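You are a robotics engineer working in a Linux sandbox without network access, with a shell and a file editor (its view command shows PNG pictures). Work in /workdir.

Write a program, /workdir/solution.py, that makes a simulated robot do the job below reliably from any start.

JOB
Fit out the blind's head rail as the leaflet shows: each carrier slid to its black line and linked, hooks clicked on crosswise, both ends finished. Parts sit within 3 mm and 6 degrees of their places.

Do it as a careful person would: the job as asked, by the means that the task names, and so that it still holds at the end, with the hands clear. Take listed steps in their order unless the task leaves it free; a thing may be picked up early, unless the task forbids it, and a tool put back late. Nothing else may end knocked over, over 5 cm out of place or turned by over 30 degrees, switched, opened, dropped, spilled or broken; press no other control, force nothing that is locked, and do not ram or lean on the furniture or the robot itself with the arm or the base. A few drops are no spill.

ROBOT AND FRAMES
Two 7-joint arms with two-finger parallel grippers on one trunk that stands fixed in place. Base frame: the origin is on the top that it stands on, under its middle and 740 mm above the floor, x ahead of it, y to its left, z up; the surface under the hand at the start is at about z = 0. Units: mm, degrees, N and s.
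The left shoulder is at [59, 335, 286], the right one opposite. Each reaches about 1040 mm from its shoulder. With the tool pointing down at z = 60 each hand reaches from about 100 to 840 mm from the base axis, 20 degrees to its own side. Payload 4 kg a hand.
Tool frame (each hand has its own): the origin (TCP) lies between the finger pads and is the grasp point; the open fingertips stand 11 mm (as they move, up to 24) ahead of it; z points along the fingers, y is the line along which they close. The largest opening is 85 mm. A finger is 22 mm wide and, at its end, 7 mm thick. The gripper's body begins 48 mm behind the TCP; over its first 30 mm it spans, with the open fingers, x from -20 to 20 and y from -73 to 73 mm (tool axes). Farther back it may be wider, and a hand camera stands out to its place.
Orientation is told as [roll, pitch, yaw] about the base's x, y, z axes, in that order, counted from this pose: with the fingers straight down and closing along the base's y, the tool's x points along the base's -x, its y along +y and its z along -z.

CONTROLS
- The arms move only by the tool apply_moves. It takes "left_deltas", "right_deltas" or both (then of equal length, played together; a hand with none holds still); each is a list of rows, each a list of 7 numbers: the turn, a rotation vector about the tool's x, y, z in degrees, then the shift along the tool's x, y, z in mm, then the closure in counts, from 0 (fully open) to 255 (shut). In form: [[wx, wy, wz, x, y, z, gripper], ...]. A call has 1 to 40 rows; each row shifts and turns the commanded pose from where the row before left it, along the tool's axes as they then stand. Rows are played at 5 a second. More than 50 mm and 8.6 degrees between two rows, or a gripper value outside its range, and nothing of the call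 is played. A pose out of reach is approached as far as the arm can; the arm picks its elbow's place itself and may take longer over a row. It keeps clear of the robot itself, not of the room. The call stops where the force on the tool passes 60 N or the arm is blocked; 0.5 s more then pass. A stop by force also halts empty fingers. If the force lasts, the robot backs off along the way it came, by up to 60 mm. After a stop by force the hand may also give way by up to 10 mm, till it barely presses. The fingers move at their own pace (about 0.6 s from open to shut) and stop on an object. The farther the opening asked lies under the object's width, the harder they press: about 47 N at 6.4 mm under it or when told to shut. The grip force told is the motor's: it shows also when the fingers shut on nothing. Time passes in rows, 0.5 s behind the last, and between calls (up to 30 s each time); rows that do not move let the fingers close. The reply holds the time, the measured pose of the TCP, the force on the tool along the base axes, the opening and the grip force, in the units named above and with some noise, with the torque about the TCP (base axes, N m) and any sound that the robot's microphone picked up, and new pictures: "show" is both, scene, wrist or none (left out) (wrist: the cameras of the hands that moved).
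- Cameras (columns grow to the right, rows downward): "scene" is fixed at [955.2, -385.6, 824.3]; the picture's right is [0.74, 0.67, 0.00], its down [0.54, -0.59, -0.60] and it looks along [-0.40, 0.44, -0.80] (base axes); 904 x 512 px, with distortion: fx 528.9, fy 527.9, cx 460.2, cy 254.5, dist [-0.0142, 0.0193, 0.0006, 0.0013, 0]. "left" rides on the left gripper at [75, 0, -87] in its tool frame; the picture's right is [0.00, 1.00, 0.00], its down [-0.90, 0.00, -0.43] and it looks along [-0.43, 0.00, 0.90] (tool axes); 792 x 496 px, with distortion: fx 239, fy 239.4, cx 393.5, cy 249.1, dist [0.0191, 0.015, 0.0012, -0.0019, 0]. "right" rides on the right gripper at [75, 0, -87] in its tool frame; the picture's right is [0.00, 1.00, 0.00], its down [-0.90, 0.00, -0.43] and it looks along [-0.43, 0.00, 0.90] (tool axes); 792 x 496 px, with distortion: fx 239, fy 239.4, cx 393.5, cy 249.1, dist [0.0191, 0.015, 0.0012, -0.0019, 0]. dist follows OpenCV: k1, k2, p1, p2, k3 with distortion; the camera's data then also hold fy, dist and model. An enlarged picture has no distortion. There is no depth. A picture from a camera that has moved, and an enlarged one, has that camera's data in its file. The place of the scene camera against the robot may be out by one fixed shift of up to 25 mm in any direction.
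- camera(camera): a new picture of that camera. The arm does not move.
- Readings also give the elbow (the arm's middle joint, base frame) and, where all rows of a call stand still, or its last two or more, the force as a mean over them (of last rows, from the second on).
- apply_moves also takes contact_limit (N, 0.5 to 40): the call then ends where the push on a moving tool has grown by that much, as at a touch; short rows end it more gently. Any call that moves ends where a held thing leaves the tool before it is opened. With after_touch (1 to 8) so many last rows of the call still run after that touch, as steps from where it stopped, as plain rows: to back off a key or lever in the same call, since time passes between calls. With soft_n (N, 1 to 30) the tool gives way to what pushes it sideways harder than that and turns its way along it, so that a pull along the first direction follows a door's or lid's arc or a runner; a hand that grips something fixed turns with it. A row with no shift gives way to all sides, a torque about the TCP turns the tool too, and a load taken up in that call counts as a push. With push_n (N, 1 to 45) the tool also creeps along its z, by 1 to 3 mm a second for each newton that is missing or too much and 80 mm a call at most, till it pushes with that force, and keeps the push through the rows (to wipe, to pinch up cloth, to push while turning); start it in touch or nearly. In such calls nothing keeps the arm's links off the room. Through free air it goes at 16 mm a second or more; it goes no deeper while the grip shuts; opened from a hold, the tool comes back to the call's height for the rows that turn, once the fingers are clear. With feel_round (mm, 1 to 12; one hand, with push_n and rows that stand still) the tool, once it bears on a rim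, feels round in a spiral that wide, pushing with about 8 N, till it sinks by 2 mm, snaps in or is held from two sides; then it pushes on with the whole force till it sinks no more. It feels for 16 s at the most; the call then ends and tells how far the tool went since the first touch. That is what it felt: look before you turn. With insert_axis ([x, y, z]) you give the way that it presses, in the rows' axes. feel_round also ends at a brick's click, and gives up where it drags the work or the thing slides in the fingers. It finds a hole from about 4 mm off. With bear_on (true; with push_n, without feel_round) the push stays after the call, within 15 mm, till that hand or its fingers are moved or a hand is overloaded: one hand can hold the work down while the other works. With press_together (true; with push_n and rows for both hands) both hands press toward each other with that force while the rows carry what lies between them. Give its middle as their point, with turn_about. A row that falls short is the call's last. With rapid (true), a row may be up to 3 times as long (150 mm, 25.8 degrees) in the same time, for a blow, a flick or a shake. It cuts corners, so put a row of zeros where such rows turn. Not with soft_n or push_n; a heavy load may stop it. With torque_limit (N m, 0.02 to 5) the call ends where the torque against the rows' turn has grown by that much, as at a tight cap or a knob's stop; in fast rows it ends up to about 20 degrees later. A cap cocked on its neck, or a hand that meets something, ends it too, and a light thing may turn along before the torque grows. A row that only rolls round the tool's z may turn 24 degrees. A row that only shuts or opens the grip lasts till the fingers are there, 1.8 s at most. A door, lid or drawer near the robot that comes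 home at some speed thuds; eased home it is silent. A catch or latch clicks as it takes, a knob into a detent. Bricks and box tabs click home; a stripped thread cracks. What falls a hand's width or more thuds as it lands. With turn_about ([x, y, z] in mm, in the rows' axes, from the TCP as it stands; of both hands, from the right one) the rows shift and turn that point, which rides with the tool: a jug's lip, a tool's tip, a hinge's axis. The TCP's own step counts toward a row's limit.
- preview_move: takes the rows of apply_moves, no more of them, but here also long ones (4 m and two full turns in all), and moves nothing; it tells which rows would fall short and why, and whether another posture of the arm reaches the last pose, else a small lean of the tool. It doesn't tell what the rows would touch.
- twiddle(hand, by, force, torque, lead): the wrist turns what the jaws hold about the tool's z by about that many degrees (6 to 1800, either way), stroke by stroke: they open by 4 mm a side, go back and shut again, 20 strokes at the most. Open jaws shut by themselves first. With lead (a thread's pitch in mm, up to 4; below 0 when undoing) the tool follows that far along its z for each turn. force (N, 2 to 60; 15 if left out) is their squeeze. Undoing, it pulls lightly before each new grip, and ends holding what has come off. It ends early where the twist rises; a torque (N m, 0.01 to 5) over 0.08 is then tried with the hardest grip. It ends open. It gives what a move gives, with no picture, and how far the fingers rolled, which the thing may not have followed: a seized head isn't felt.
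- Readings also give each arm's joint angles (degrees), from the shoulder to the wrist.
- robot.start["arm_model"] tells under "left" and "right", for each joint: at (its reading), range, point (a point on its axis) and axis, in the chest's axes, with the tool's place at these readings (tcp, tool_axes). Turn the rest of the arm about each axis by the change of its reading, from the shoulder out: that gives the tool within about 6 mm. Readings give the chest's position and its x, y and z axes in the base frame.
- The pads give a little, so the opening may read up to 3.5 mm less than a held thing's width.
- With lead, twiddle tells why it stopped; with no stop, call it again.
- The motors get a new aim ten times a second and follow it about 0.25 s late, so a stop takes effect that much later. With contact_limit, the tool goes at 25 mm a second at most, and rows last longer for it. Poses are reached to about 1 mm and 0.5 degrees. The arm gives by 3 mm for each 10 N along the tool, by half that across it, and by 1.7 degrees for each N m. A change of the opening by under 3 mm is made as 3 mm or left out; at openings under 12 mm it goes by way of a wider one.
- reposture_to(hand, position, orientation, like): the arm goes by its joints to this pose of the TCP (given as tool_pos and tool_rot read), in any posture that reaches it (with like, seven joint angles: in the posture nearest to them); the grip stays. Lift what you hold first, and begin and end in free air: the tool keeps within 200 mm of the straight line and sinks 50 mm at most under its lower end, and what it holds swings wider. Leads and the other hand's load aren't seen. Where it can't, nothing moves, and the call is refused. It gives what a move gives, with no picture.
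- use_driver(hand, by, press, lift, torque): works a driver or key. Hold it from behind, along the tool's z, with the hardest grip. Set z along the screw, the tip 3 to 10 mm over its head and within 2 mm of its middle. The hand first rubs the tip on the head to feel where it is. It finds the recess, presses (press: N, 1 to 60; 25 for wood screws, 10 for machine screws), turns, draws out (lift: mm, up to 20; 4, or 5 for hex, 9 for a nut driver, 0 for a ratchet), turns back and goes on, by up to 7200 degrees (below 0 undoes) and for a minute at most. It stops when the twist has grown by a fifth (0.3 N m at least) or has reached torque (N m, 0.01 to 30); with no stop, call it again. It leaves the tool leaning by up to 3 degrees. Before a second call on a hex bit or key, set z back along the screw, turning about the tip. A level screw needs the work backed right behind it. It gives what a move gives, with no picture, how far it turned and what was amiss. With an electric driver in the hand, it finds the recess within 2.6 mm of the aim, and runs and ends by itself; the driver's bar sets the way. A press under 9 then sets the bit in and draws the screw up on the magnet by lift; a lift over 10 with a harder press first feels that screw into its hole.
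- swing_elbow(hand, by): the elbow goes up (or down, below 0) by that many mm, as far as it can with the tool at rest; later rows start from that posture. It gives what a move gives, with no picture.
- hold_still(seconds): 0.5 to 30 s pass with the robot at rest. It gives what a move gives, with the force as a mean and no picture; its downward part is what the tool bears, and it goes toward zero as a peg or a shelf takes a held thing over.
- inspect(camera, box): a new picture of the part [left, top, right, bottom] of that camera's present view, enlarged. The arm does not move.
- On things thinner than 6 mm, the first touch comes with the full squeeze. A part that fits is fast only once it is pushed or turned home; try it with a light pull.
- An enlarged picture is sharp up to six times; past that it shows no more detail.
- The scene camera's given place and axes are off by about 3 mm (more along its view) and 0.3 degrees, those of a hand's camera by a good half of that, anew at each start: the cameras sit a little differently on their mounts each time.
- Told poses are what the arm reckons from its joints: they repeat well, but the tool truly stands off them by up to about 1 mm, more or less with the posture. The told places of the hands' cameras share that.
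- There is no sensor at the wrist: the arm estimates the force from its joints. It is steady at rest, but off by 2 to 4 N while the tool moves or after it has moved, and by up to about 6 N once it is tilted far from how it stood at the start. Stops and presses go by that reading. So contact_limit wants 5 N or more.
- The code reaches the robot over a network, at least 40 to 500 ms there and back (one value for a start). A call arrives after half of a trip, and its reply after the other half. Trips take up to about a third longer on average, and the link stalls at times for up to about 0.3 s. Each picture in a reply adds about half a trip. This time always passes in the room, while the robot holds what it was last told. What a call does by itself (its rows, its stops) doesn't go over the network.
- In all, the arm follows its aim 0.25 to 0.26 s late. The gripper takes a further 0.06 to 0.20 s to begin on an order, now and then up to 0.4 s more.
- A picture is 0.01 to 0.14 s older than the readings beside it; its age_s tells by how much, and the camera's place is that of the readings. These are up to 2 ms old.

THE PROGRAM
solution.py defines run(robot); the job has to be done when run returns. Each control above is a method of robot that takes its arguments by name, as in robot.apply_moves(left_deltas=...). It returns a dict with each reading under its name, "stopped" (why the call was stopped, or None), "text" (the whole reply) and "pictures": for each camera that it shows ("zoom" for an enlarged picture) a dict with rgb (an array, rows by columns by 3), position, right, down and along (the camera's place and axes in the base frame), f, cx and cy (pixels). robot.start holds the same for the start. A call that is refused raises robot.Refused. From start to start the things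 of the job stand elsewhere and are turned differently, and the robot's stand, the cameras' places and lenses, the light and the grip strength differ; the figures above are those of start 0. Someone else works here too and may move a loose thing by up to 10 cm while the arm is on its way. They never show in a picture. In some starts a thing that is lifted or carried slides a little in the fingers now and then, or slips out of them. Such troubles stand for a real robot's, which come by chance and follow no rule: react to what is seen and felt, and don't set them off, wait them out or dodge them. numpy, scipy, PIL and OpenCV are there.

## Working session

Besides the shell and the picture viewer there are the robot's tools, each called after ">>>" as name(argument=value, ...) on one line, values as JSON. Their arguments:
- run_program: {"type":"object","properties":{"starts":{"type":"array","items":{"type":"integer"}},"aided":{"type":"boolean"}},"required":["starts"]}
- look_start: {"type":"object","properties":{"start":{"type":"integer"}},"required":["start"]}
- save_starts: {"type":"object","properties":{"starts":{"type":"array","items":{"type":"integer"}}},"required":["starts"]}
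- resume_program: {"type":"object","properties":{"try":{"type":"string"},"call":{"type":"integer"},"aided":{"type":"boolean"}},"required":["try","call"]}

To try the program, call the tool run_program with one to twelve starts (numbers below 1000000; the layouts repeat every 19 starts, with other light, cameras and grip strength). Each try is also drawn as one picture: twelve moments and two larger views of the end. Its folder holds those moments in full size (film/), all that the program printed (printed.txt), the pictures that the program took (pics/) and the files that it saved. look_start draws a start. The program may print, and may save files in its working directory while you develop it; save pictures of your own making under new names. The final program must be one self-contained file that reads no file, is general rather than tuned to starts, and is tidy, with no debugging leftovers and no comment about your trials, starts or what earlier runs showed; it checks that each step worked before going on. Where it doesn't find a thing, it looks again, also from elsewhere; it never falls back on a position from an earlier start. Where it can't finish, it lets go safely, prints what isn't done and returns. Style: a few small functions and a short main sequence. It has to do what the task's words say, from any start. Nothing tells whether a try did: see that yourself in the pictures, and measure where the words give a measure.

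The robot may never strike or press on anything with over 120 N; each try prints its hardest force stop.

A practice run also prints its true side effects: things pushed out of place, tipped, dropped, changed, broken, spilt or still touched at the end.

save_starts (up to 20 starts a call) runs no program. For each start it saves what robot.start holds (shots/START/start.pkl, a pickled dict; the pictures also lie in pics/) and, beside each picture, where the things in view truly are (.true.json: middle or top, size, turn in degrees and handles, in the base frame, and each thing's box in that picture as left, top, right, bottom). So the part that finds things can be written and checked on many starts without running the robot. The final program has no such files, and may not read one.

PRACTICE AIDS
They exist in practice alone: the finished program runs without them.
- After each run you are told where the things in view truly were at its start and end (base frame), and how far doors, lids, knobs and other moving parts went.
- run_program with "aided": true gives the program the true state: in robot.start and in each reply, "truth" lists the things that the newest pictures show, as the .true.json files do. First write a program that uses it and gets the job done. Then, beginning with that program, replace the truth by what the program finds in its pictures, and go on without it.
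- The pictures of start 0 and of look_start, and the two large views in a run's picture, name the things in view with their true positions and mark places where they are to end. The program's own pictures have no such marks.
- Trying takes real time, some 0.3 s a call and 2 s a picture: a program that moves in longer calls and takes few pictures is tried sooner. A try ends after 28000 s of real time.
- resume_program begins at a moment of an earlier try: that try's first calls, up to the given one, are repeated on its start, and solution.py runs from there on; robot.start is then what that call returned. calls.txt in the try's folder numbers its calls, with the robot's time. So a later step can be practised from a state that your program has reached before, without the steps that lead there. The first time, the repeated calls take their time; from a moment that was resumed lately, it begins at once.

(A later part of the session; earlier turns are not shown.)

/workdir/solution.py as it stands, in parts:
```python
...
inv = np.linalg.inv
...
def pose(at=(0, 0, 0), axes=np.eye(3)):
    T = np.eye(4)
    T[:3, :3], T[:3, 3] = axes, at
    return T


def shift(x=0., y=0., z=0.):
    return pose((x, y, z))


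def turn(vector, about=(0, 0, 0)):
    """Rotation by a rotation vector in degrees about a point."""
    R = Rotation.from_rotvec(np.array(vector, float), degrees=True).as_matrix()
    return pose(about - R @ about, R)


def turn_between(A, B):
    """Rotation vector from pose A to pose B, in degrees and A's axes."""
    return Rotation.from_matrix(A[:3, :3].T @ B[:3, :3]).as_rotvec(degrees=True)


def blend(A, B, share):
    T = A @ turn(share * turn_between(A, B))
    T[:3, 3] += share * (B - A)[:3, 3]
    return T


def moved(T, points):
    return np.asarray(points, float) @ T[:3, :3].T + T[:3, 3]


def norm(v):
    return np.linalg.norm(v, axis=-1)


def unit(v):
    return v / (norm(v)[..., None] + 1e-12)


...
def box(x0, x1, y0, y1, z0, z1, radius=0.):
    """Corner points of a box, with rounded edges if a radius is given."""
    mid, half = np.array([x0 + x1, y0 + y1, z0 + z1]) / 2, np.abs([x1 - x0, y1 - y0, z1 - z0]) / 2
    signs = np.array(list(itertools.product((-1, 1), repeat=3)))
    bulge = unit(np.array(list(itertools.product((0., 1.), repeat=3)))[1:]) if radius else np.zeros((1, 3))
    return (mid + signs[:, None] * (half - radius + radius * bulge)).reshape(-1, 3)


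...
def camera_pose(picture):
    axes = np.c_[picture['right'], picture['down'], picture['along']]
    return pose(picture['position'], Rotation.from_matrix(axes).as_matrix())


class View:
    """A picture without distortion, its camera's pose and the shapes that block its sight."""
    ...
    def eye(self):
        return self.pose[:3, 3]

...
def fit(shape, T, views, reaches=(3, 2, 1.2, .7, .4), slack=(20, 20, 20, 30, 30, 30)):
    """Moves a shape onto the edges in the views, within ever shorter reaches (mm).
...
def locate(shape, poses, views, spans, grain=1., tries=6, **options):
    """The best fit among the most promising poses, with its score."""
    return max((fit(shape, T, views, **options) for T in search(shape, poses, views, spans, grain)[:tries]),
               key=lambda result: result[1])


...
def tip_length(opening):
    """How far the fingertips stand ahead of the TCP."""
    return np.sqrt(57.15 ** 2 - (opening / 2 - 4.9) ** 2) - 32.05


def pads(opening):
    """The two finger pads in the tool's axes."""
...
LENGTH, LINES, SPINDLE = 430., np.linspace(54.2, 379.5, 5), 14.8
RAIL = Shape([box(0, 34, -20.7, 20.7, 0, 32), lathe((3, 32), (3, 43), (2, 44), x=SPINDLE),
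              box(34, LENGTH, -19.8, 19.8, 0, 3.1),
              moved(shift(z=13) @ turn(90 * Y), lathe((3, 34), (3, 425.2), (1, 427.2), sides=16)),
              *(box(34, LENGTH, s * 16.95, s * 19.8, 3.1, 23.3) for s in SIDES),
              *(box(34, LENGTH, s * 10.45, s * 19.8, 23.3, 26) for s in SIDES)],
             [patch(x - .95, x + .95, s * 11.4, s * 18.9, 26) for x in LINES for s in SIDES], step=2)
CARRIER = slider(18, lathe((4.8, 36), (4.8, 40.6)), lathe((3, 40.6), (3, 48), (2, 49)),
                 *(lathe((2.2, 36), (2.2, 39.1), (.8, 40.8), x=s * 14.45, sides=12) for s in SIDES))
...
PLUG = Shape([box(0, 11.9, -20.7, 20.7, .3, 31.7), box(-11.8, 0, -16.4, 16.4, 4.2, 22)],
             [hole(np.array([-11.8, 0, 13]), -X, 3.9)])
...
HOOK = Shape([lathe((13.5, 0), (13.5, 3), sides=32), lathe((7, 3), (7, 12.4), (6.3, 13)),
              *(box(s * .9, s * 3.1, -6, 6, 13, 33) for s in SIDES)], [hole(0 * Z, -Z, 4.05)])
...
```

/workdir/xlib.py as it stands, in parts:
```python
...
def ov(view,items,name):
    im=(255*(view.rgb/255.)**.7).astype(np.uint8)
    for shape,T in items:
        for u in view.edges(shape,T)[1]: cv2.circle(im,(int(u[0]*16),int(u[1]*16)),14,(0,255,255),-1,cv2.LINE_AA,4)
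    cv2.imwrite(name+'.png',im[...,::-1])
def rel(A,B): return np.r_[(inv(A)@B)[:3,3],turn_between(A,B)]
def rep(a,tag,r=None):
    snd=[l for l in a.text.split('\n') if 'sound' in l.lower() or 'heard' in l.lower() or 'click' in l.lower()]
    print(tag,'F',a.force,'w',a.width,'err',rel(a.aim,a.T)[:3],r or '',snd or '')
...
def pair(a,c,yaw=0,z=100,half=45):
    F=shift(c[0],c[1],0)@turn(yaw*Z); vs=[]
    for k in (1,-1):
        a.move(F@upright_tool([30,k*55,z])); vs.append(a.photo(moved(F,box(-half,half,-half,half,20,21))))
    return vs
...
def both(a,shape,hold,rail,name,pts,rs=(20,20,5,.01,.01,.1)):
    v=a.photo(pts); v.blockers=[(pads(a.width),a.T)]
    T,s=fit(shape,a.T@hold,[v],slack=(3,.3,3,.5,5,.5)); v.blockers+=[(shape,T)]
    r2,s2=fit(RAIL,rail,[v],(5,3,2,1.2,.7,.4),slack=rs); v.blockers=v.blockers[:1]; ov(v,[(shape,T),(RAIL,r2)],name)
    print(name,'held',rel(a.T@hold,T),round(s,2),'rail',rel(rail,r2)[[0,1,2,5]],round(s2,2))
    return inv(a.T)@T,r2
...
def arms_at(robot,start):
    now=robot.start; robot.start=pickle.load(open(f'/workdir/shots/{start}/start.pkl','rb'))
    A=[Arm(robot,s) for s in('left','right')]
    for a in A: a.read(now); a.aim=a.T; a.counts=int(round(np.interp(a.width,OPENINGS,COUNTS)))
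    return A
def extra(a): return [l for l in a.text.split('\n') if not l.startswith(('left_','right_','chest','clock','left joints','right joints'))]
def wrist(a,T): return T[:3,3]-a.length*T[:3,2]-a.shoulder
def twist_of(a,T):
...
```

View /tmp/a.png

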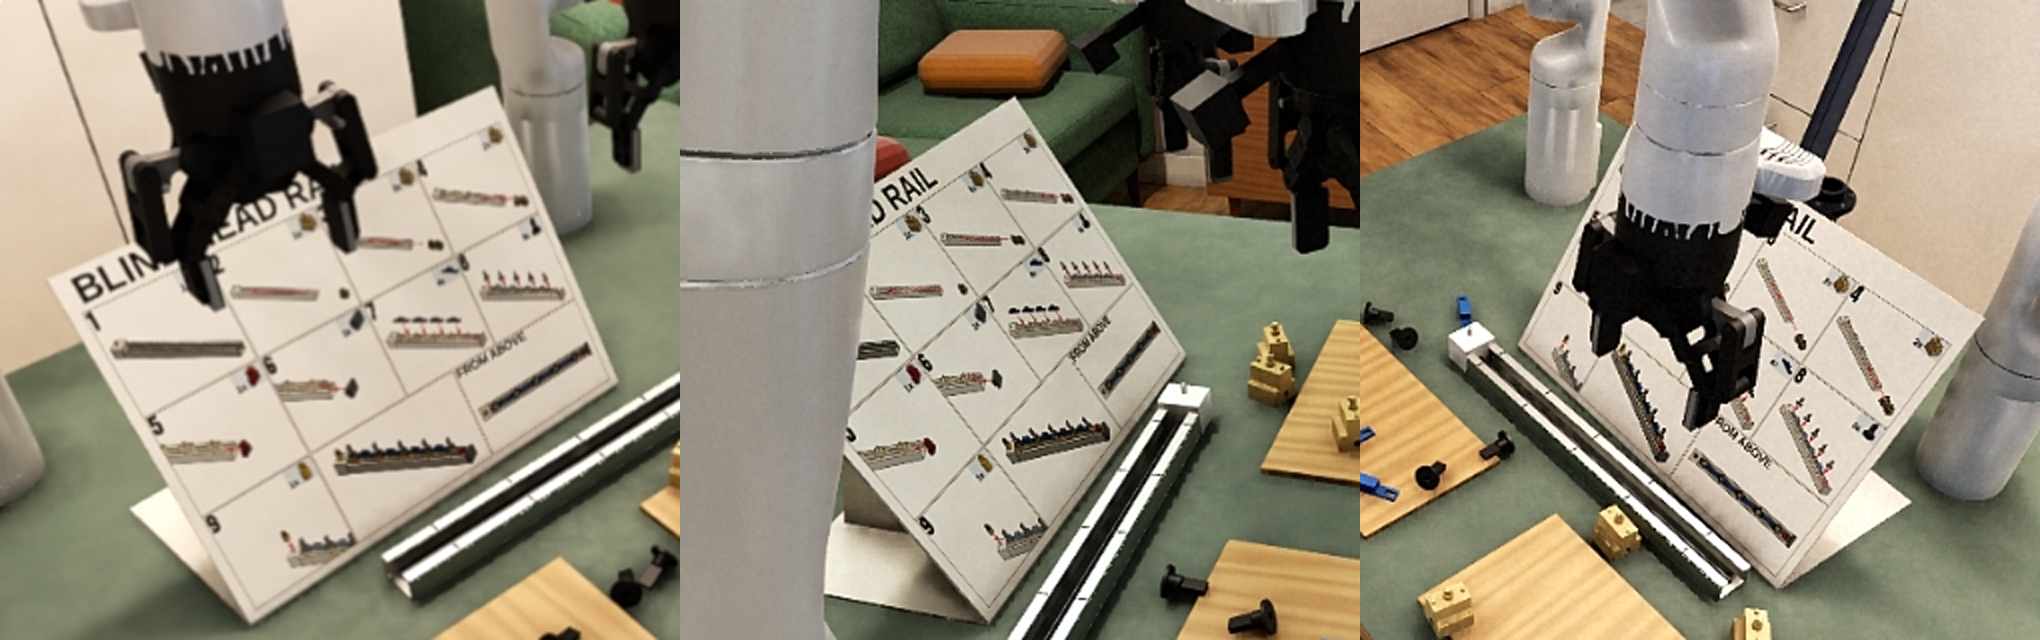

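```bash
cd /workdir && cat > src/e_arm.py <<'E'


# ---------------------------------------------------------------- the arms

DOWN = pose(axes=np.diag([-1., 1, -1]))
OPENINGS, COUNTS = (0, 4.4, 15.2, 28.4, 45.2, 58.4, 72.4, 85.2), (255, 240, 210, 170, 120, 80, 40, 0)


class Trouble(Exception):
    """A step did not work out."""


def upright_tool(at, yaw=0.):
    return shift(*at) @ turn(yaw * Z) @ DOWN


class Arm:
    """One arm with its gripper and camera. T is the measured tool pose, aim the commanded one."""

    def __init__(self, robot, side):
        self.robot, self.side, self.sign, self.counts = robot, side, 1 if side == 'left' else -1, 0
        self.read(robot.start)
        self.aim = self.T
        self.lens = robot.start['pictures'][side]
        self.mount, self.correction = inv(self.T) @ camera_pose(self.lens), np.eye(4)
        model = robot.start['arm_model'][side]
        joints = np.array(model['point']) + robot.start['chest position']
        self.shoulder = joints[1]
        self.upper, self.fore = norm(joints[3] - joints[1]), norm(joints[5] - joints[3])
        self.length = norm(np.array(model['tcp']) - model['point'][5])

    def read(self, reply):
        axes = Rotation.from_euler('xyz', reply[self.side + '_tool_rot'], degrees=True).as_matrix()
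        self.T = pose(reply[self.side + '_tool_pos'], axes) @ DOWN
        self.force, self.elbow = np.array(reply[self.side + '_contact_force']), reply[self.side + '_elbow']
        self.width, self.joints = reply[self.side + '_width'], reply[self.side + '_joint angles']
        self.text = reply['text']

    def links(self, T):
        """Elbow and wrist, from the shoulder, for tool poses with the elbow up."""
        wrist = T[..., :3, 3] - self.length * T[..., :3, 2] - self.shoulder
        reach, ahead = norm(wrist)[..., None], unit(wrist)
        cos = np.clip((reach ** 2 + self.upper ** 2 - self.fore ** 2) / (2 * reach * self.upper), -1, 1)
        return self.upper * (cos * ahead + np.sqrt(1 - cos ** 2) * unit(Z - ahead * ahead[..., 2:])), wrist

    def posture(self, T):
        """The wrist's distance from the shoulder, its bend, and its twist (0 with the camera outward)."""
        elbow, wrist = self.links(T)
        x, y, z = np.moveaxis(np.einsum('...ij,...i->...j', T[..., :3, :3], unit(wrist - elbow)), -1, 0)
        return norm(wrist), np.degrees(np.arccos(np.clip(z, -1, 1))), np.degrees(np.arctan2(-y, x))

    def strain(self, T):
        """How near tool poses come to the arm's limits; infinite beyond them."""
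        reach, bend, twist = self.posture(T)
        excess = np.maximum([(reach - 660) / 40, (420 - reach) / 60, (45 - bend) / 12, (bend - 95) / 12], 0)
        allowed = (280 < reach) & (reach < 720) & (20 < bend) & (bend < 110) & (abs(twist) < 158)
        return np.where(allowed, (excess ** 2).sum(0) + (twist / 135) ** 4, np.inf)

    def route(self, goal, height):
        """Poses that lead up, round the shoulder at that height without overtwisting, and down to the goal."""
        ends, way = [], []
        for T in (self.aim, goal):
            T = shift(z=max(height - T[2, 3], 0)) @ T
            x, y, z = T[:3, 3] - self.shoulder
            ends.append(np.r_[np.arctan2(y, x), np.hypot(x, y), z, self.posture(T)[2], T[:3, 2]])
        ends[0][3] += 360 * round((self.sign * self.joints[6] - ends[0][3]) / 360)
        for share in np.linspace(0, 1, 7):
            bearing, radius, z, twist, *axis = ends[0] + share * (ends[1] - ends[0])
            axis = unit(axis - Z * np.sin(share * np.pi) * norm(ends[1][4:] - ends[0][4:]))
            x = unit(np.cross(Y, axis))
            T = pose(self.shoulder + [radius * np.cos(bearing), radius * np.sin(bearing), z], np.c_[x, np.cross(axis, x), axis])
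            wrist = self.links(T)[1]
            T[:3, 3] += unit(wrist) * np.clip(norm(wrist), 280, 722) - wrist
            way.append(T @ turn((twist - self.posture(T)[2]) * Z))
        return way + [goal]

    def rows(self, way, step=45.):
        """Rows that lead from the commanded pose through the poses of a way, and then stand still."""
        rows, last = [], self.aim
        for goal in way:
            count = int(np.ceil(max(norm((goal - last)[:3, 3]) / step, norm(turn_between(last, goal)) / 8.4) - 1e-4))
            stages = [last] + [blend(last, goal, (i + 1) / count) for i in range(count)]
            rows += [[*map(float, np.r_[turn_between(A, B), (inv(A) @ B)[:3, 3]]), self.counts]
                     for A, B in zip(stages, stages[1:])]
            last = goal
        return rows + [[0] * 6 + [self.counts]]

    def move(self, *way, step=45., **options):
        """Goes through the poses; returns why it was stopped, or None."""
        rows = self.rows(way, step)
        for i in range(0, len(rows), 40):
            reply = self.robot.apply_moves(**{self.side + '_deltas': rows[i:i + 40]}, **options)
            self.read(reply)
            if reply['stopped']:
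                self.aim = self.T
                return reply['stopped']
        self.aim = blend(way[-1], self.T, .6)

    def set_fingers(self, opening):
        self.counts = int(round(np.interp(opening, OPENINGS, COUNTS)))
        self.read(self.robot.apply_moves(**{self.side + '_deltas': self.rows([])}))

    def photo(self, points, zoom=6.):
        """An enlarged view that just holds the points."""
        p = moved(inv(self.T @ self.mount @ self.correction), np.reshape(points, (-1, 3)))
        uv = p[:, :2] / np.maximum(p[:, 2:], 1) * self.lens['f'] + [self.lens['cx'], self.lens['cy']]
        size = np.array(self.lens['rgb'].shape[1::-1], float)
        half = size / 2 * np.clip((np.ptp(uv, axis=0) / size).max(), 1 / zoom, .95)
        mid = np.clip((uv.min(0) + uv.max(0)) / 2, half, size - half)
        corners = [int(v) for v in np.r_[mid - half, mid + half]]
        picture = self.robot.inspect(camera=self.side, box=corners)['pictures']['zoom']
        self.T = camera_pose(picture) @ inv(self.mount)
        return View(picture, self.correction)

    def calibrate(self):
        """Finds where the camera truly sits, from a picture of the finger pads."""
        self.set_fingers(50)
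        shape = pads(50.3)
        view = self.photo(moved(self.T, box(-11, 11, -36, 36, -25, 30)))
        view.pose = self.mount
        T, score = locate(shape, [shift(*(k * self.mount[:3, 2])) for k in range(-8, 9, 2)], [view], (6, 6, 0), .3, 9,
                          reaches=(1.2, .7, .4, .3), slack=(5, 5, 5, .01, .01, .01))
        self.correction = inv(self.mount) @ inv(T) @ self.mount
        return score
E
python - <<'E'
s=open('/workdir/xlib.py').read()
s=s[:s.index('def wrist(a,T)')]
s=s.replace("a.move(F@upright_tool([30,k*55,z]));","go(a,F@upright_tool([30,k*55,z]),z+(40 if k>0 else 0));")
s+='''
def go(a,T,h=140):
    r=a.move(*a.route(T,h)); e=a.links(a.T)[0]+a.shoulder
    print('   go',np.round(a.posture(T)),np.round(a.joints),'elbow drop',round(e[2]-a.elbow[2]),'err',round(norm((a.T-T)[:3,3]),1),r or '')
def settle(a,T):
    for i in range(5):
        a.move(T)
        if norm((a.T-T)[:3,3])<.5: break
    print('   settled',i+1,(a.T-T)[:3,3])
def flip(a,T): return min((T,T@turn(180*Z)),key=a.strain)
'''
open('/workdir/xlib.py','w').write(s)
E
cat > x1.py <<'E'
def run(robot):
    L,R=arms_at(robot,5)
    go(L,upright_tool([450,400,200],90)); print(L.calibrate(),R.calibrate())
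    rail=pose([371,-234.2,0])@turn(90.08*Z)
    c=np.array([498,-338,24.]); vs=pair(R,c,120)
    T,s=locate(HOOK,[shift(c[0],c[1],8)@turn(a*Z) for a in range(0,180,10)],vs,(8,8,2)); print('hook',T[:3,3],turn_between(np.eye(4),T),s)
    G=upright_tool([0,0,14+tip_length(6)],90)
    T=min((T,T@turn(180*Z)),key=lambda T:R.strain(T@G))
    R.set_fingers(16)
    go(R,T@shift(z=30)@G,100); r=R.move(T@G,contact_limit=8); rep(R,'down',r)
    R.set_fingers(0); rep(R,'grip')
    hold=inv(R.T)@T
    C=rail@shift(LINES[0]+1,0,3.1); C=min((C,C@turn(180*Z)),key=lambda T:R.strain(T@G))
    go(R,C@shift(0,0,49+35)@inv(hold))
    v=R.photo(moved(C,box(-45,45,-25,25,20,100))); v.blockers=[(pads(R.width),R.T)]
    T,s=fit(HOOK,R.T@hold,[v],slack=(.3,3,3,5,.5,.5)); print('held',rel(R.T@hold,T),s); hold=inv(R.T)@T
    v.blockers+=[(HOOK,T),(RAIL,rail)]
    C2,s=fit(CARRIER,C,[v],slack=(9,9,.5,.01,.01,1)); print('carrier',rel(C,C2),s); v.blockers.pop(1); ov(v,[(HOOK,T),(CARRIER,C2)],'hook')
    C=C2
    settle(R,C@shift(0,0,51)@inv(hold)); print('off',rel(C,R.T@hold))
    for i in range(16):
        r=R.move(shift(z=-1.5)@R.aim); print(rel(C,R.T@hold)[:3],R.force,r,extra(R))
        if R.force[2]>45 or r: break
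    R.move(shift(z=12)@R.aim); rep(R,'relax'); print(rel(C,R.T@hold)[:3])
    R.set_fingers(25); R.move(shift(z=40)@R.aim); rep(R,'up')
    v=R.photo(moved(C,box(-45,45,-25,25,20,70))); T,s=fit(HOOK,C@shift(z=40.6),[v]); print('seat',rel(C,T),s); ov(v,[(HOOK,T)],'hook3')
E
cat src/*.py xlib.py x1.py > solution.py
```

```text
(no output)
```

>>> resume_program(try="011_start5", call=58)

```text
start 5: the program ran to its end; ended at 132 s after 40 calls; force stops 0; side effects: none; picture: runs/014_start5/film.png
truly, at the start (base frame, mm): blind head rail middle [370.0, -20.0, 22.0], turned 90.0 degrees; slat carrier middle [635.0, 275.0, 28.0], turned 81.0 degrees; slat carrier middle [508.0, 188.0, 33.0], turned -78.0 degrees; slat carrier middle [452.0, 227.0, 33.0], turned 23.0 degrees; slat carrier middle [482.0, 310.0, 33.0], turned -136.0 degrees; slat carrier middle [576.0, 13.0, 30.0], turned 68.0 degrees; red end stop middle [638.0, 77.0, 7.0], turned -170.0 degrees; grey end plug middle [572.0, 215.0, 24.0], turned 90.0 degrees; blue spacer link middle [555.0, -302.0, 15.0], turned 95.0 degrees; blue spacer link middle [361.0, -319.0, 7.0], turned -175.0 degrees; blue spacer link middle [562.0, -191.0, 15.0], turned -115.0 degrees; blue spacer link middle [565.0, -110.0, 15.0], turned -148.0 degrees; black slat hook middle [498.0, -338.0, 25.0], turned 91.0 degrees; black slat hook middle [508.0, -236.0, 16.0], turned -6.0 degrees; black slat hook middle [410.0, -223.0, 9.0], turned 98.0 degrees; black slat hook middle [442.0, -188.0, 8.0], turned -17.0 degrees
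truly, at the end (base frame, mm): blind head rail middle [370.0, -20.0, 22.0], turned 90.0 degrees; slat carrier middle [635.0, 275.0, 28.0], turned 81.0 degrees; slat carrier middle [508.0, 188.0, 33.0], turned -78.0 degrees; slat carrier middle [452.0, 227.0, 33.0], turned 23.0 degrees; slat carrier middle [371.0, -180.0, 28.0], turned -90.0 degrees; slat carrier middle [576.0, 13.0, 30.0], turned 68.0 degrees; red end stop middle [638.0, 77.0, 7.0], turned -170.0 degrees; grey end plug middle [572.0, 215.0, 24.0], turned 90.0 degrees; blue spacer link middle [555.0, -302.0, 15.0], turned 95.0 degrees; blue spacer link middle [361.0, -319.0, 7.0], turned -175.0 degrees; blue spacer link middle [562.0, -191.0, 15.0], turned -115.0 degrees; blue spacer link middle [565.0, -110.0, 15.0], turned -148.0 degrees; black slat hook middle [371.0, -180.0, 60.0], turned 90.0 degrees; black slat hook middle [508.0, -236.0, 16.0], turned -6.0 degrees; black slat hook middle [410.0, -223.0, 9.0], turned 98.0 degrees; black slat hook middle [442.0, -188.0, 8.0], turned -17.0 degrees
   go [454.  56.  99.] [ -4.  18.   8. 105.  -3.  56. 104.] elbow drop 1 err 1.1 
0.8322999639133551 0.8166018823257188
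   go [392.  36.  59.] [ 21.  29.  32. 118. -23.  40. -35.] elbow drop 11 err 2.1 
   go [485.  46.  66.] [ 26.  38.  32.  99. -25.  50. -43.] elbow drop 15 err 1.0 
hook [ 498.43 -338.53    7.73] [-0.14 -0.23 90.85] 0.767207795098766
   go [445.  38.  -2.] [  8.  35.  13. 107. -12.  39.  13.] elbow drop 3 err 0.8 
down F [-0.5  1.2 -0.1] w 15.2 err [-0.07  0.05 -0.08]  
grip F [-0.4  1.2 -0.1] w 6.4 err [-0.17  0.05  0.02]  
   go [376.  39.  27.] [ 36.  20.  13. 121.  -8.  39. -17.] elbow drop 1 err 0.7 
held [-0.04  1.28 -0.2   1.31 -0.03  0.01] 0.6470040438231084
carrier [-1.55 -0.09  0.04 -0.    0.   -0.36] 0.7824763518113717
   settled 5 [-0.43 -0.18 -0.02]
off [ 0.    0.55 50.98  0.17 -0.28  0.05]
[ 0.1   0.72 49.58] [-0.8 -0.4  0.4] None []
[ 0.11  0.15 48.38] [-0.7 -0.4  0.9] None []
[ 0.21  0.15 47.28] [-0.7 -0.6  0.6] None []
[ 0.11  0.32 44.88] [-0.9 -0.6  0.7] None []
[ 0.31  0.22 44.18] [-1.1 -0.2  0.9] None []
[ 0.31  0.42 41.88] [-1.1 -0.4  0.9] None []
[ 0.41  0.32 41.58] [-1.1 -0.1  2.8] None []
[ 0.41  0.32 41.48] [-1.9 -0.5  6.1] None []
[ 0.51  0.32 41.48] [-2.3 -0.8  8.7] None []
[ 0.51  0.32 41.38] [-3.2 -1.3 13.8] None []
[ 0.31  0.32 41.48] [-3.8 -1.6 16.2] None []
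[ 0.31  0.32 41.38] [-4.8 -2.  21. ] None []
[ 0.61  0.39 40.18] [-4.6 -2.2 21.7] None ['heard: snap']
[ 0.61  0.39 40.18] [-5.3 -2.7 26.2] None []
[ 0.67  0.39 40.18] [-5.7 -3.1 28.7] None []
[ 0.67  0.29 40.18] [-6.7 -3.5 33.6] None []
relax F [-1.5 -0.4  4.4] w 6.4 err [-0.17 -0.02  4.37]  
[ 0.7   0.59 40.28]
up F [ 0.1  0.  -0.9] w 24.8 err [0.25 0.19 2.11]  
seat [-0.05 -0.86 40.37 -0.06 -0.01  0.57] 0.7951092697848088
```

```bash
cd /workdir && tail -1 runs/014_start5/calls.txt; cat > x1.py <<'E'
def run(robot):
    L,R=arms_at(robot,5)
    print([k for k in robot.start if 'left' not in k and 'right' not in k])
    go(R,upright_tool([300,-560,200],60)); print(L.calibrate(),R.calibrate())
    rail=pose([371,-234.2,0])@turn(90.08*Z)
    c=np.array([572,215,24.]); vs=pair(L,c,90)
    T,s=locate(PLUG,[shift(c[0],c[1],8)@turn(a*Z) for a in range(0,360,10)],vs,(8,8,2)); print('plug',T[:3,3],turn_between(np.eye(4),T),s)
    G=upright_tool([11,0,12+tip_length(42)])
    L.set_fingers(52)
    go(L,T@shift(z=35)@G,100); r=L.move(T@G,contact_limit=8); rep(L,'down',r)
    L.set_fingers(0); rep(L,'grip')
    hold=inv(L.T)@T
    go(L,rail@shift(LENGTH+18,0,12)@inv(hold))
    pts=moved(rail,box(LENGTH-60,LENGTH+45,-35,35,0,50))
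    for i in range(2):
        hold,rail=both(L,PLUG,hold,rail,f'pre{i}',pts)
        settle(L,rail@shift(LENGTH+15,0,.3)@inv(hold))
    for i in range(5):
        r=L.move(shift(*(-3*rail[:3,0]))@L.aim); print(rel(rail,L.T@hold),L.force,r,extra(L))
        if i>1: hold,rail=both(L,PLUG,hold,rail,f'in{i}',pts)
    L.set_fingers(52); L.move(shift(z=40)@L.aim); L.set_fingers(0)
    v=L.photo(pts); T,s=fit(PLUG,rail@shift(LENGTH+2),[v]); print('plug',rel(rail,T),s); ov(v,[(PLUG,T),(RAIL,rail)],'loose')
    P=rail@upright_tool([LENGTH+12+11+6,0,5+tip_length(0)]); L.move(shift(z=40)@P); L.move(P,contact_limit=8)
    R.set_fingers(0); H=flip(R,rail@upright_tool([-11-2,0,5+tip_length(0)])); go(R,shift(z=50)@H); r=R.move(H,contact_limit=8); rep(R,'hold',r)
    for i in range(20):
        r=L.move(shift(*(-1.5*rail[:3,0]))@L.aim); R.read(robot.hold_still(seconds=.5)); print(rel(rail,L.T)[:3],rel(rail,R.T)[:3],L.force,R.force,r,extra(L))
        if norm(L.force)>48 or r or 'heard' in L.text: break
    L.move(shift(*(15*rail[:3,0]))@L.aim,step=4); L.move(shift(z=60)@L.aim); R.move(shift(*(-5*rail[:3,0]))@R.aim); R.move(shift(z=80)@R.aim)
    v=L.photo(pts); T,s=fit(PLUG,rail@shift(LENGTH),[v]);r2,s2=fit(RAIL,rail,[v],slack=(20,20,1,.01,.01,.1)); print('plug',rel(r2,T),s,rel(rail,r2)); ov(v,[(PLUG,T),(RAIL,r2)],'home')
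E
cat src/*.py xlib.py x1.py > solution.py
```

```text
98 131.5 s inspect
```

```bash
cd /workdir && ls && ls src runs && wc -l src/*.py xlib.py x1.py && cat src/a_geo.py src/b_view.py
```

```text
__pycache__
cal.py
collect.py
dev.py
dev2.py
lib0.py
meas2.py
measure.py
mont.py
pads.py
pfit.py
pics
runs
shots
show.py
solution.py
src
start0
t1.py
x1.py
xlib.py
zm.py
runs:
002_start5
003_start5
004_start5
005_start5
006_start7
007_start5
008_start5
009_start19
009_start22
009_start26
009_start29
010_start5
011_start5
012_start5
013_start3
013_start5
014_start5

src:
a_geo.py
b_view.py
c_parts.py
e_arm.py
  131 src/a_geo.py
  164 src/b_view.py
   43 src/c_parts.py
  124 src/e_arm.py
   50 xlib.py
   29 x1.py
  541 total
import itertools

import cv2
import numpy as np
from scipy.spatial import ConvexHull
from scipy.spatial.transform import Rotation

X, Y, Z = np.eye(3)
inv = np.linalg.inv


# ---------------------------------------------------------------- geometry

def pose(at=(0, 0, 0), axes=np.eye(3)):
    T = np.eye(4)
    T[:3, :3], T[:3, 3] = axes, at
    return T


def shift(x=0., y=0., z=0.):
    return pose((x, y, z))


def turn(vector, about=(0, 0, 0)):
    """Rotation by a rotation vector in degrees about a point."""
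    R = Rotation.from_rotvec(np.array(vector, float), degrees=True).as_matrix()
    return pose(about - R @ about, R)


def turn_between(A, B):
    """Rotation vector from pose A to pose B, in degrees and A's axes."""
    return Rotation.from_matrix(A[:3, :3].T @ B[:3, :3]).as_rotvec(degrees=True)


def blend(A, B, share):
    T = A @ turn(share * turn_between(A, B))
    T[:3, 3] += share * (B - A)[:3, 3]
    return T


def moved(T, points):
    return np.asarray(points, float) @ T[:3, :3].T + T[:3, 3]


def norm(v):
    return np.linalg.norm(v, axis=-1)


def unit(v):
    return v / (norm(v)[..., None] + 1e-12)


def angle(a, b):
    return np.degrees(np.arccos(np.clip(unit(a) @ unit(b), -1, 1)))


def box(x0, x1, y0, y1, z0, z1, radius=0.):
    """Corner points of a box, with rounded edges if a radius is given."""
    mid, half = np.array([x0 + x1, y0 + y1, z0 + z1]) / 2, np.abs([x1 - x0, y1 - y0, z1 - z0]) / 2
    signs = np.array(list(itertools.product((-1, 1), repeat=3)))
    bulge = unit(np.array(list(itertools.product((0., 1.), repeat=3)))[1:]) if radius else np.zeros((1, 3))
    return (mid + signs[:, None] * (half - radius + radius * bulge)).reshape(-1, 3)


def lathe(*rings, x=0., sides=24):
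    """Corner points of a round body about z; each ring is (radius, height)."""
    a = np.arange(sides) * 2 * np.pi / sides
    return np.vstack([np.c_[x + r * np.cos(a), r * np.sin(a), np.full(sides, z)] for r, z in rings])


def hole(at, normal, radius):
    """Outline of a round hole in a face."""
    u = unit(np.cross(normal, [.3, .5, .8]))
    a = np.arange(20)[:, None] * np.pi / 10
    return at + radius * (np.cos(a) * u + np.sin(a) * np.cross(normal, u)), normal


def patch(x0, x1, y0, y1, z, normal=Z):
    """Outline of a slot or a printed mark in a level face."""
    return np.array([[x0, y0, z], [x1, y0, z], [x1, y1, z], [x0, y1, z]], float), normal


class Shape:
    """A union of convex solids with outlines on its faces, sampled along its edges."""

    def __init__(self, solids, outlines=(), step=1.5):
        self.solids = [np.asarray(s, float) for s in solids]
        hulls = [ConvexHull(s) for s in self.solids]
        faces = [np.unique(h.equations.round(3), axis=0) for h in hulls]
        self.planes, self.first = np.vstack(faces), np.cumsum([0] + [len(f) for f in faces[:-1]])
        self.corners = np.vstack(self.solids)
        self.middle = (self.corners.min(0) + self.corners.max(0)) / 2
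        self.radius = norm(self.corners - self.middle).max()
        edges = [(loop[i - 1], loop[i], n, n) for loop, n in outlines for i in range(len(loop))]
        for h in hulls:
            for i, k in itertools.product(range(len(h.simplices)), range(3)):
                n, m = h.equations[i, :3], h.equations[h.neighbors[i, k], :3]
                if i < h.neighbors[i, k] and n @ m < .999:
                    edges.append((*h.points[np.delete(h.simplices[i], k)], n, m))
        rows = []
        for a, b, n, m in edges:
            count = int(np.ceil(norm(b - a) / step)) if norm(b - a) > .5 or n @ m == 1 else 0
            rows += [(*(a + (b - a) * (i + .5) / count), *unit(b - a), *n, *m, norm(b - a) / count)
                     for i in range(count)]
        rows = np.array(rows)
        p, n, m = rows[:, :3], rows[:, 6:9], rows[:, 9:12]
        drawn, crease = (n * m).sum(1) > .9999, (n * m).sum(1) < .8
        filled = sum(self.distance(p + .15 * unit(i * n + j * m + 1e-9)) < 0 for i in (-1, 1) for j in (-1, 1))
        keep = drawn | (self.distance(p) > -.05) & ~(crease & (filled % 2 == 0))
        self.points, self.tangents, self.faces = p[keep], rows[keep, 3:6], rows[keep, 6:12].reshape(-1, 2, 3)
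        self.lengths, self.sharp = rows[keep, 12], (drawn | crease)[keep]

    def distance(self, points):
        """How far points lie outside the shape (a lower bound; below 0 inside)."""
        d = points @ self.planes[:, :3].T + self.planes[:, 3]
        return np.maximum.reduceat(d, self.first, axis=1).min(1)

    def hides(self, points, eye, margin=-.25):
        """Which points the shape, grown by a margin, hides from the eye."""
        near = (points @ self.planes[:, :3].T + self.planes[:, 3] - margin).astype(np.float32)
        far = (self.planes[:, :3] @ eye + self.planes[:, 3] - margin).astype(np.float32)
        t = near / (near - far + 1e-9)
        enter = np.maximum.reduceat(np.where(near > 0, np.where(far > 0, 2, t), 0), self.first, axis=1)
        leave = np.minimum.reduceat(np.where((near <= 0) & (far > 0), t, 1), self.first, axis=1)
        return (enter < leave).any(1)

    def seen_edges(self, eye):
        """Indices of the edge samples that show from the eye."""
        front = np.einsum('ikj,ij->ik', self.faces, unit(eye - self.points)) > .01
        seen = np.flatnonzero((front[:, 0] != front[:, 1]) | self.sharp & front[:, 0])
        return seen[~self.hides(self.points[seen], eye)]


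# ---------------------------------------------------------------- fitting shapes to pictures

def camera_pose(picture):
    axes = np.c_[picture['right'], picture['down'], picture['along']]
    return pose(picture['position'], Rotation.from_matrix(axes).as_matrix())


class View:
    """A picture without distortion, its camera's pose and the shapes that block its sight."""

    def __init__(self, picture, correction=np.eye(4)):
        self.rgb, self.f = picture['rgb'], picture['f']
        self.centre = np.array([picture['cx'], picture['cy']])
        if 'dist' in picture:
            K = np.array([[self.f, 0, picture['cx']], [0, picture['fy'], picture['cy']], [0, 0, 1]])
            square = K.copy()
            square[1, 1] = self.f
            self.rgb = cv2.undistort(self.rgb, K, np.asarray(picture['dist']), None, square)
        self.pose = camera_pose(picture) @ correction
        self.blockers, self.tensors, self.maps = [], {}, {}

    @property
    def eye(self):
        return self.pose[:3, 3]

    def project(self, points):
        p = (np.asarray(points, float) - self.eye) @ self.pose[:3, :3]
        return p[..., :2] / np.maximum(p[..., 2:], 1) * self.f + self.centre

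    def on_level(self, pixels, z):
        """Where the rays through pixels meet a height."""
        uv = (np.asarray(pixels, float) - self.centre) / self.f
        rays = np.concatenate([uv, np.ones_like(uv[..., :1])], -1) @ self.pose[:3, :3].T
        return self.eye + rays * (z - self.eye[2]) / np.minimum(rays[..., 2:], -1e-3)

    def pixels_per_mm(self, point):
        return self.f / max((point - self.eye) @ self.pose[:3, 2], 1)

    def shows(self, points, border=3):
        """Which points lie in the picture and behind no blocker."""
        uv = self.project(points)
        ok = ((uv > border) & (uv < np.array(self.rgb.shape[1::-1]) - 1 - border)).all(1)
        for shape, T in self.blockers:
            if ok.any():
                ok[ok] = ~shape.hides(moved(inv(T), points[ok]), moved(inv(T), self.eye), .4)
        return ok

    def tensor(self, level):
        """Products of the colour gradients in the picture halved so many times."""
        if level not in self.tensors:
            image = np.sqrt(self.rgb.astype(np.float32) + 6)
            for _ in range(level):
                image = cv2.pyrDown(image)
            image = cv2.GaussianBlur(image, (0, 0), .7 if level else 1.1)
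            gx, gy = (cv2.Sobel(image, cv2.CV_32F, d, 1 - d, scale=1 / 8) for d in (1, 0))
            self.tensors[level] = np.dstack([(gx * gx).sum(2), (gx * gy).sum(2), (gy * gy).sum(2)])
        return self.tensors[level]

    def edge_maps(self, level):
        """How likely an edge is at each pixel of that halved picture, for twelve directions."""
        if level not in self.maps:
            a = np.arange(12) * np.pi / 12
            squares = [contrast(self.tensor(level), n) ** 2 for n in np.c_[np.cos(a), np.sin(a)]]
            self.maps[level] = np.pad(np.float32([c / (c + .15 ** 2) for c in squares]), ((0, 0), (99, 99), (99, 99)))
        return self.maps[level]

    def edges(self, shape, T):
        """The shape's visible edge samples: points, their pixels, normals in the picture, weights."""
        seen = shape.seen_edges(moved(inv(T), self.eye))
        seen = seen[self.shows(moved(T, shape.points[seen]))]
        points = moved(T, shape.points[seen])
        uv = self.project(points)
        along = self.project(points + shape.tangents[seen] @ T[:3, :3].T) - uv
        weights = shape.lengths[seen] * norm(along) / self.pixels_per_mm(moved(T, shape.middle))
        return points, uv, unit(along[:, ::-1] * [1, -1]), weights


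def contrast(tensor, normals):
    """Strength of the edges that run square to the normals."""
    nx, ny = normals[..., 0], normals[..., 1]
    across = nx * nx * tensor[..., 0] + 2 * nx * ny * tensor[..., 1] + ny * ny * tensor[..., 2]
    return np.sqrt(np.maximum(across - 4 * (tensor[..., 0] + tensor[..., 2] - across), 0))


def nearest_edges(view, uv, normals, reach):
    """Offsets (pixels) and strengths (0 to 1) of the best edges within reach along the normals."""
    level = int(np.clip(np.log2(reach / 3), 0, 3))
    size = 2 ** level
    taps = np.arange(-int(reach / size) - 2, int(reach / size) + 3)
    at = (uv[:, None] / size + taps[:, None] * normals[:, None]).astype(np.float32)
    c = contrast(cv2.remap(view.tensor(level), at, None, cv2.INTER_LINEAR), normals[:, None])
    before, mid, after = c[:, :-2], c[:, 1:-1], c[:, 2:]
    peak = (mid > before) & (mid >= after)
    offsets = size * (taps[1:-1] + peak * .5 * (after - before) / np.maximum(2 * mid - before - after, 1e-6))
    strengths = peak * mid ** 2 / (mid ** 2 + .07 ** 2)
    best = (strengths * mid ** .25 * np.exp(-(offsets / reach) ** 2)).argmax(1)[:, None]
    return np.take_along_axis(offsets, best, 1)[:, 0], np.take_along_axis(strengths, best, 1)[:, 0]


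def fit(shape, T, views, reaches=(3, 2, 1.2, .7, .4), slack=(20, 20, 20, 30, 30, 30)):
    """Moves a shape onto the edges in the views, within ever shorter reaches (mm).

    slack is how freely it shifts (mm) and turns (degrees) in its own axes.
    Returns the pose and the share of its edges that the pictures bear out."""
    start, hold = T, np.diag(1 / np.square(slack))
    for reach in reaches:
        samples = []
        for view in views:
            points, uv, normals, weights = view.edges(shape, T)
            if len(points):
                scale = view.pixels_per_mm(moved(T, shape.middle))
                wide = max(reach * scale, 1.5)
                offsets, strengths = nearest_edges(view, uv, normals, wide)
                local, goal = moved(inv(T), points), (uv * normals).sum(1) + offsets
                samples.append((view, local, normals, goal, weights, strengths, scale, wide))
        if not samples:
            return T, 0.
        for _ in range(3):
            H, found, total = hold.copy(), 0., 1e-9
            g = hold @ np.r_[moved(inv(T) @ start, shape.middle) - shape.middle, turn_between(T, start)]
            for view, local, normals, goal, weights, strengths, scale, wide in samples:
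                points = moved(T, local)
                miss = goal - (view.project(points) * normals).sum(1)
                p = (points - view.eye) @ view.pose[:3, :3]
                slope = np.c_[normals, -(normals * p[:, :2]).sum(1) / p[:, 2]] * view.f / p[:, 2:] / scale
                slope = slope @ view.pose[:3, :3].T @ T[:3, :3]
                J = np.c_[slope, np.radians(np.cross(local - shape.middle, slope))]
                w = weights * strengths / (1 + (miss / wide * 2) ** 2) ** 2
                H, g = H + J.T * w @ J, g + J.T * w @ miss / scale
                found += (weights * strengths * np.exp(-(miss / wide) ** 2)).sum()
                total += weights.sum()
            step = np.linalg.solve(H, g)
            T = T @ shift(*step[:3]) @ turn(step[3:], shape.middle)
    return T, found / total


def search(shape, poses, views, spans, grain=1.):
    """Shifts each pose within the spans to where most of its edges show; returns the poses, best first."""
    steps = np.stack(np.meshgrid(*(np.arange(-(s // grain), s // grain + 1) * grain for s in spans)), -1).reshape(-1, 3)
    middle, layers, results = moved(poses[0], shape.middle), [], []
    for view in views:
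        level = int(np.clip(np.round(np.log2(view.pixels_per_mm(middle) * grain)), 0, 4))
        du, dv = np.clip(np.rint((view.project(middle + steps) - view.project(middle)) / 2 ** level), -98, 98).astype(int).T
        size = np.ptp(dv) + 1, np.ptp(du) + 1
        windows = np.lib.stride_tricks.sliding_window_view(view.edge_maps(level), size, axis=(1, 2))
        layers.append((view, 2 ** level, windows, [99 + du.min(), 99 + dv.min()], dv - dv.min(), du - du.min()))
    for T in poses:
        found, total = np.zeros(len(steps)), 1e-9
        for view, size, windows, corner, dv, du in layers:
            _, uv, normals, weights = view.edges(shape, T)
            u, v = (np.rint(uv / size).astype(int) + corner).T
            directions = np.rint(np.arctan2(normals[:, 1], normals[:, 0]) * 12 / np.pi).astype(int) % 12
            found += np.tensordot(np.float32(weights), windows[directions, v, u], 1)[dv, du]
            total += weights.sum()
        results.append((found.max() / total, shift(*steps[found.argmax()]) @ T))
    return [T for _, T in sorted(results, key=lambda r: -r[0])]


def locate(shape, poses, views, spans, grain=1., tries=6, **options):
    """The best fit among the most promising poses, with its score."""
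    return max((fit(shape, T, views, **options) for T in search(shape, poses, views, spans, grain)[:tries]),
               key=lambda result: result[1])
```

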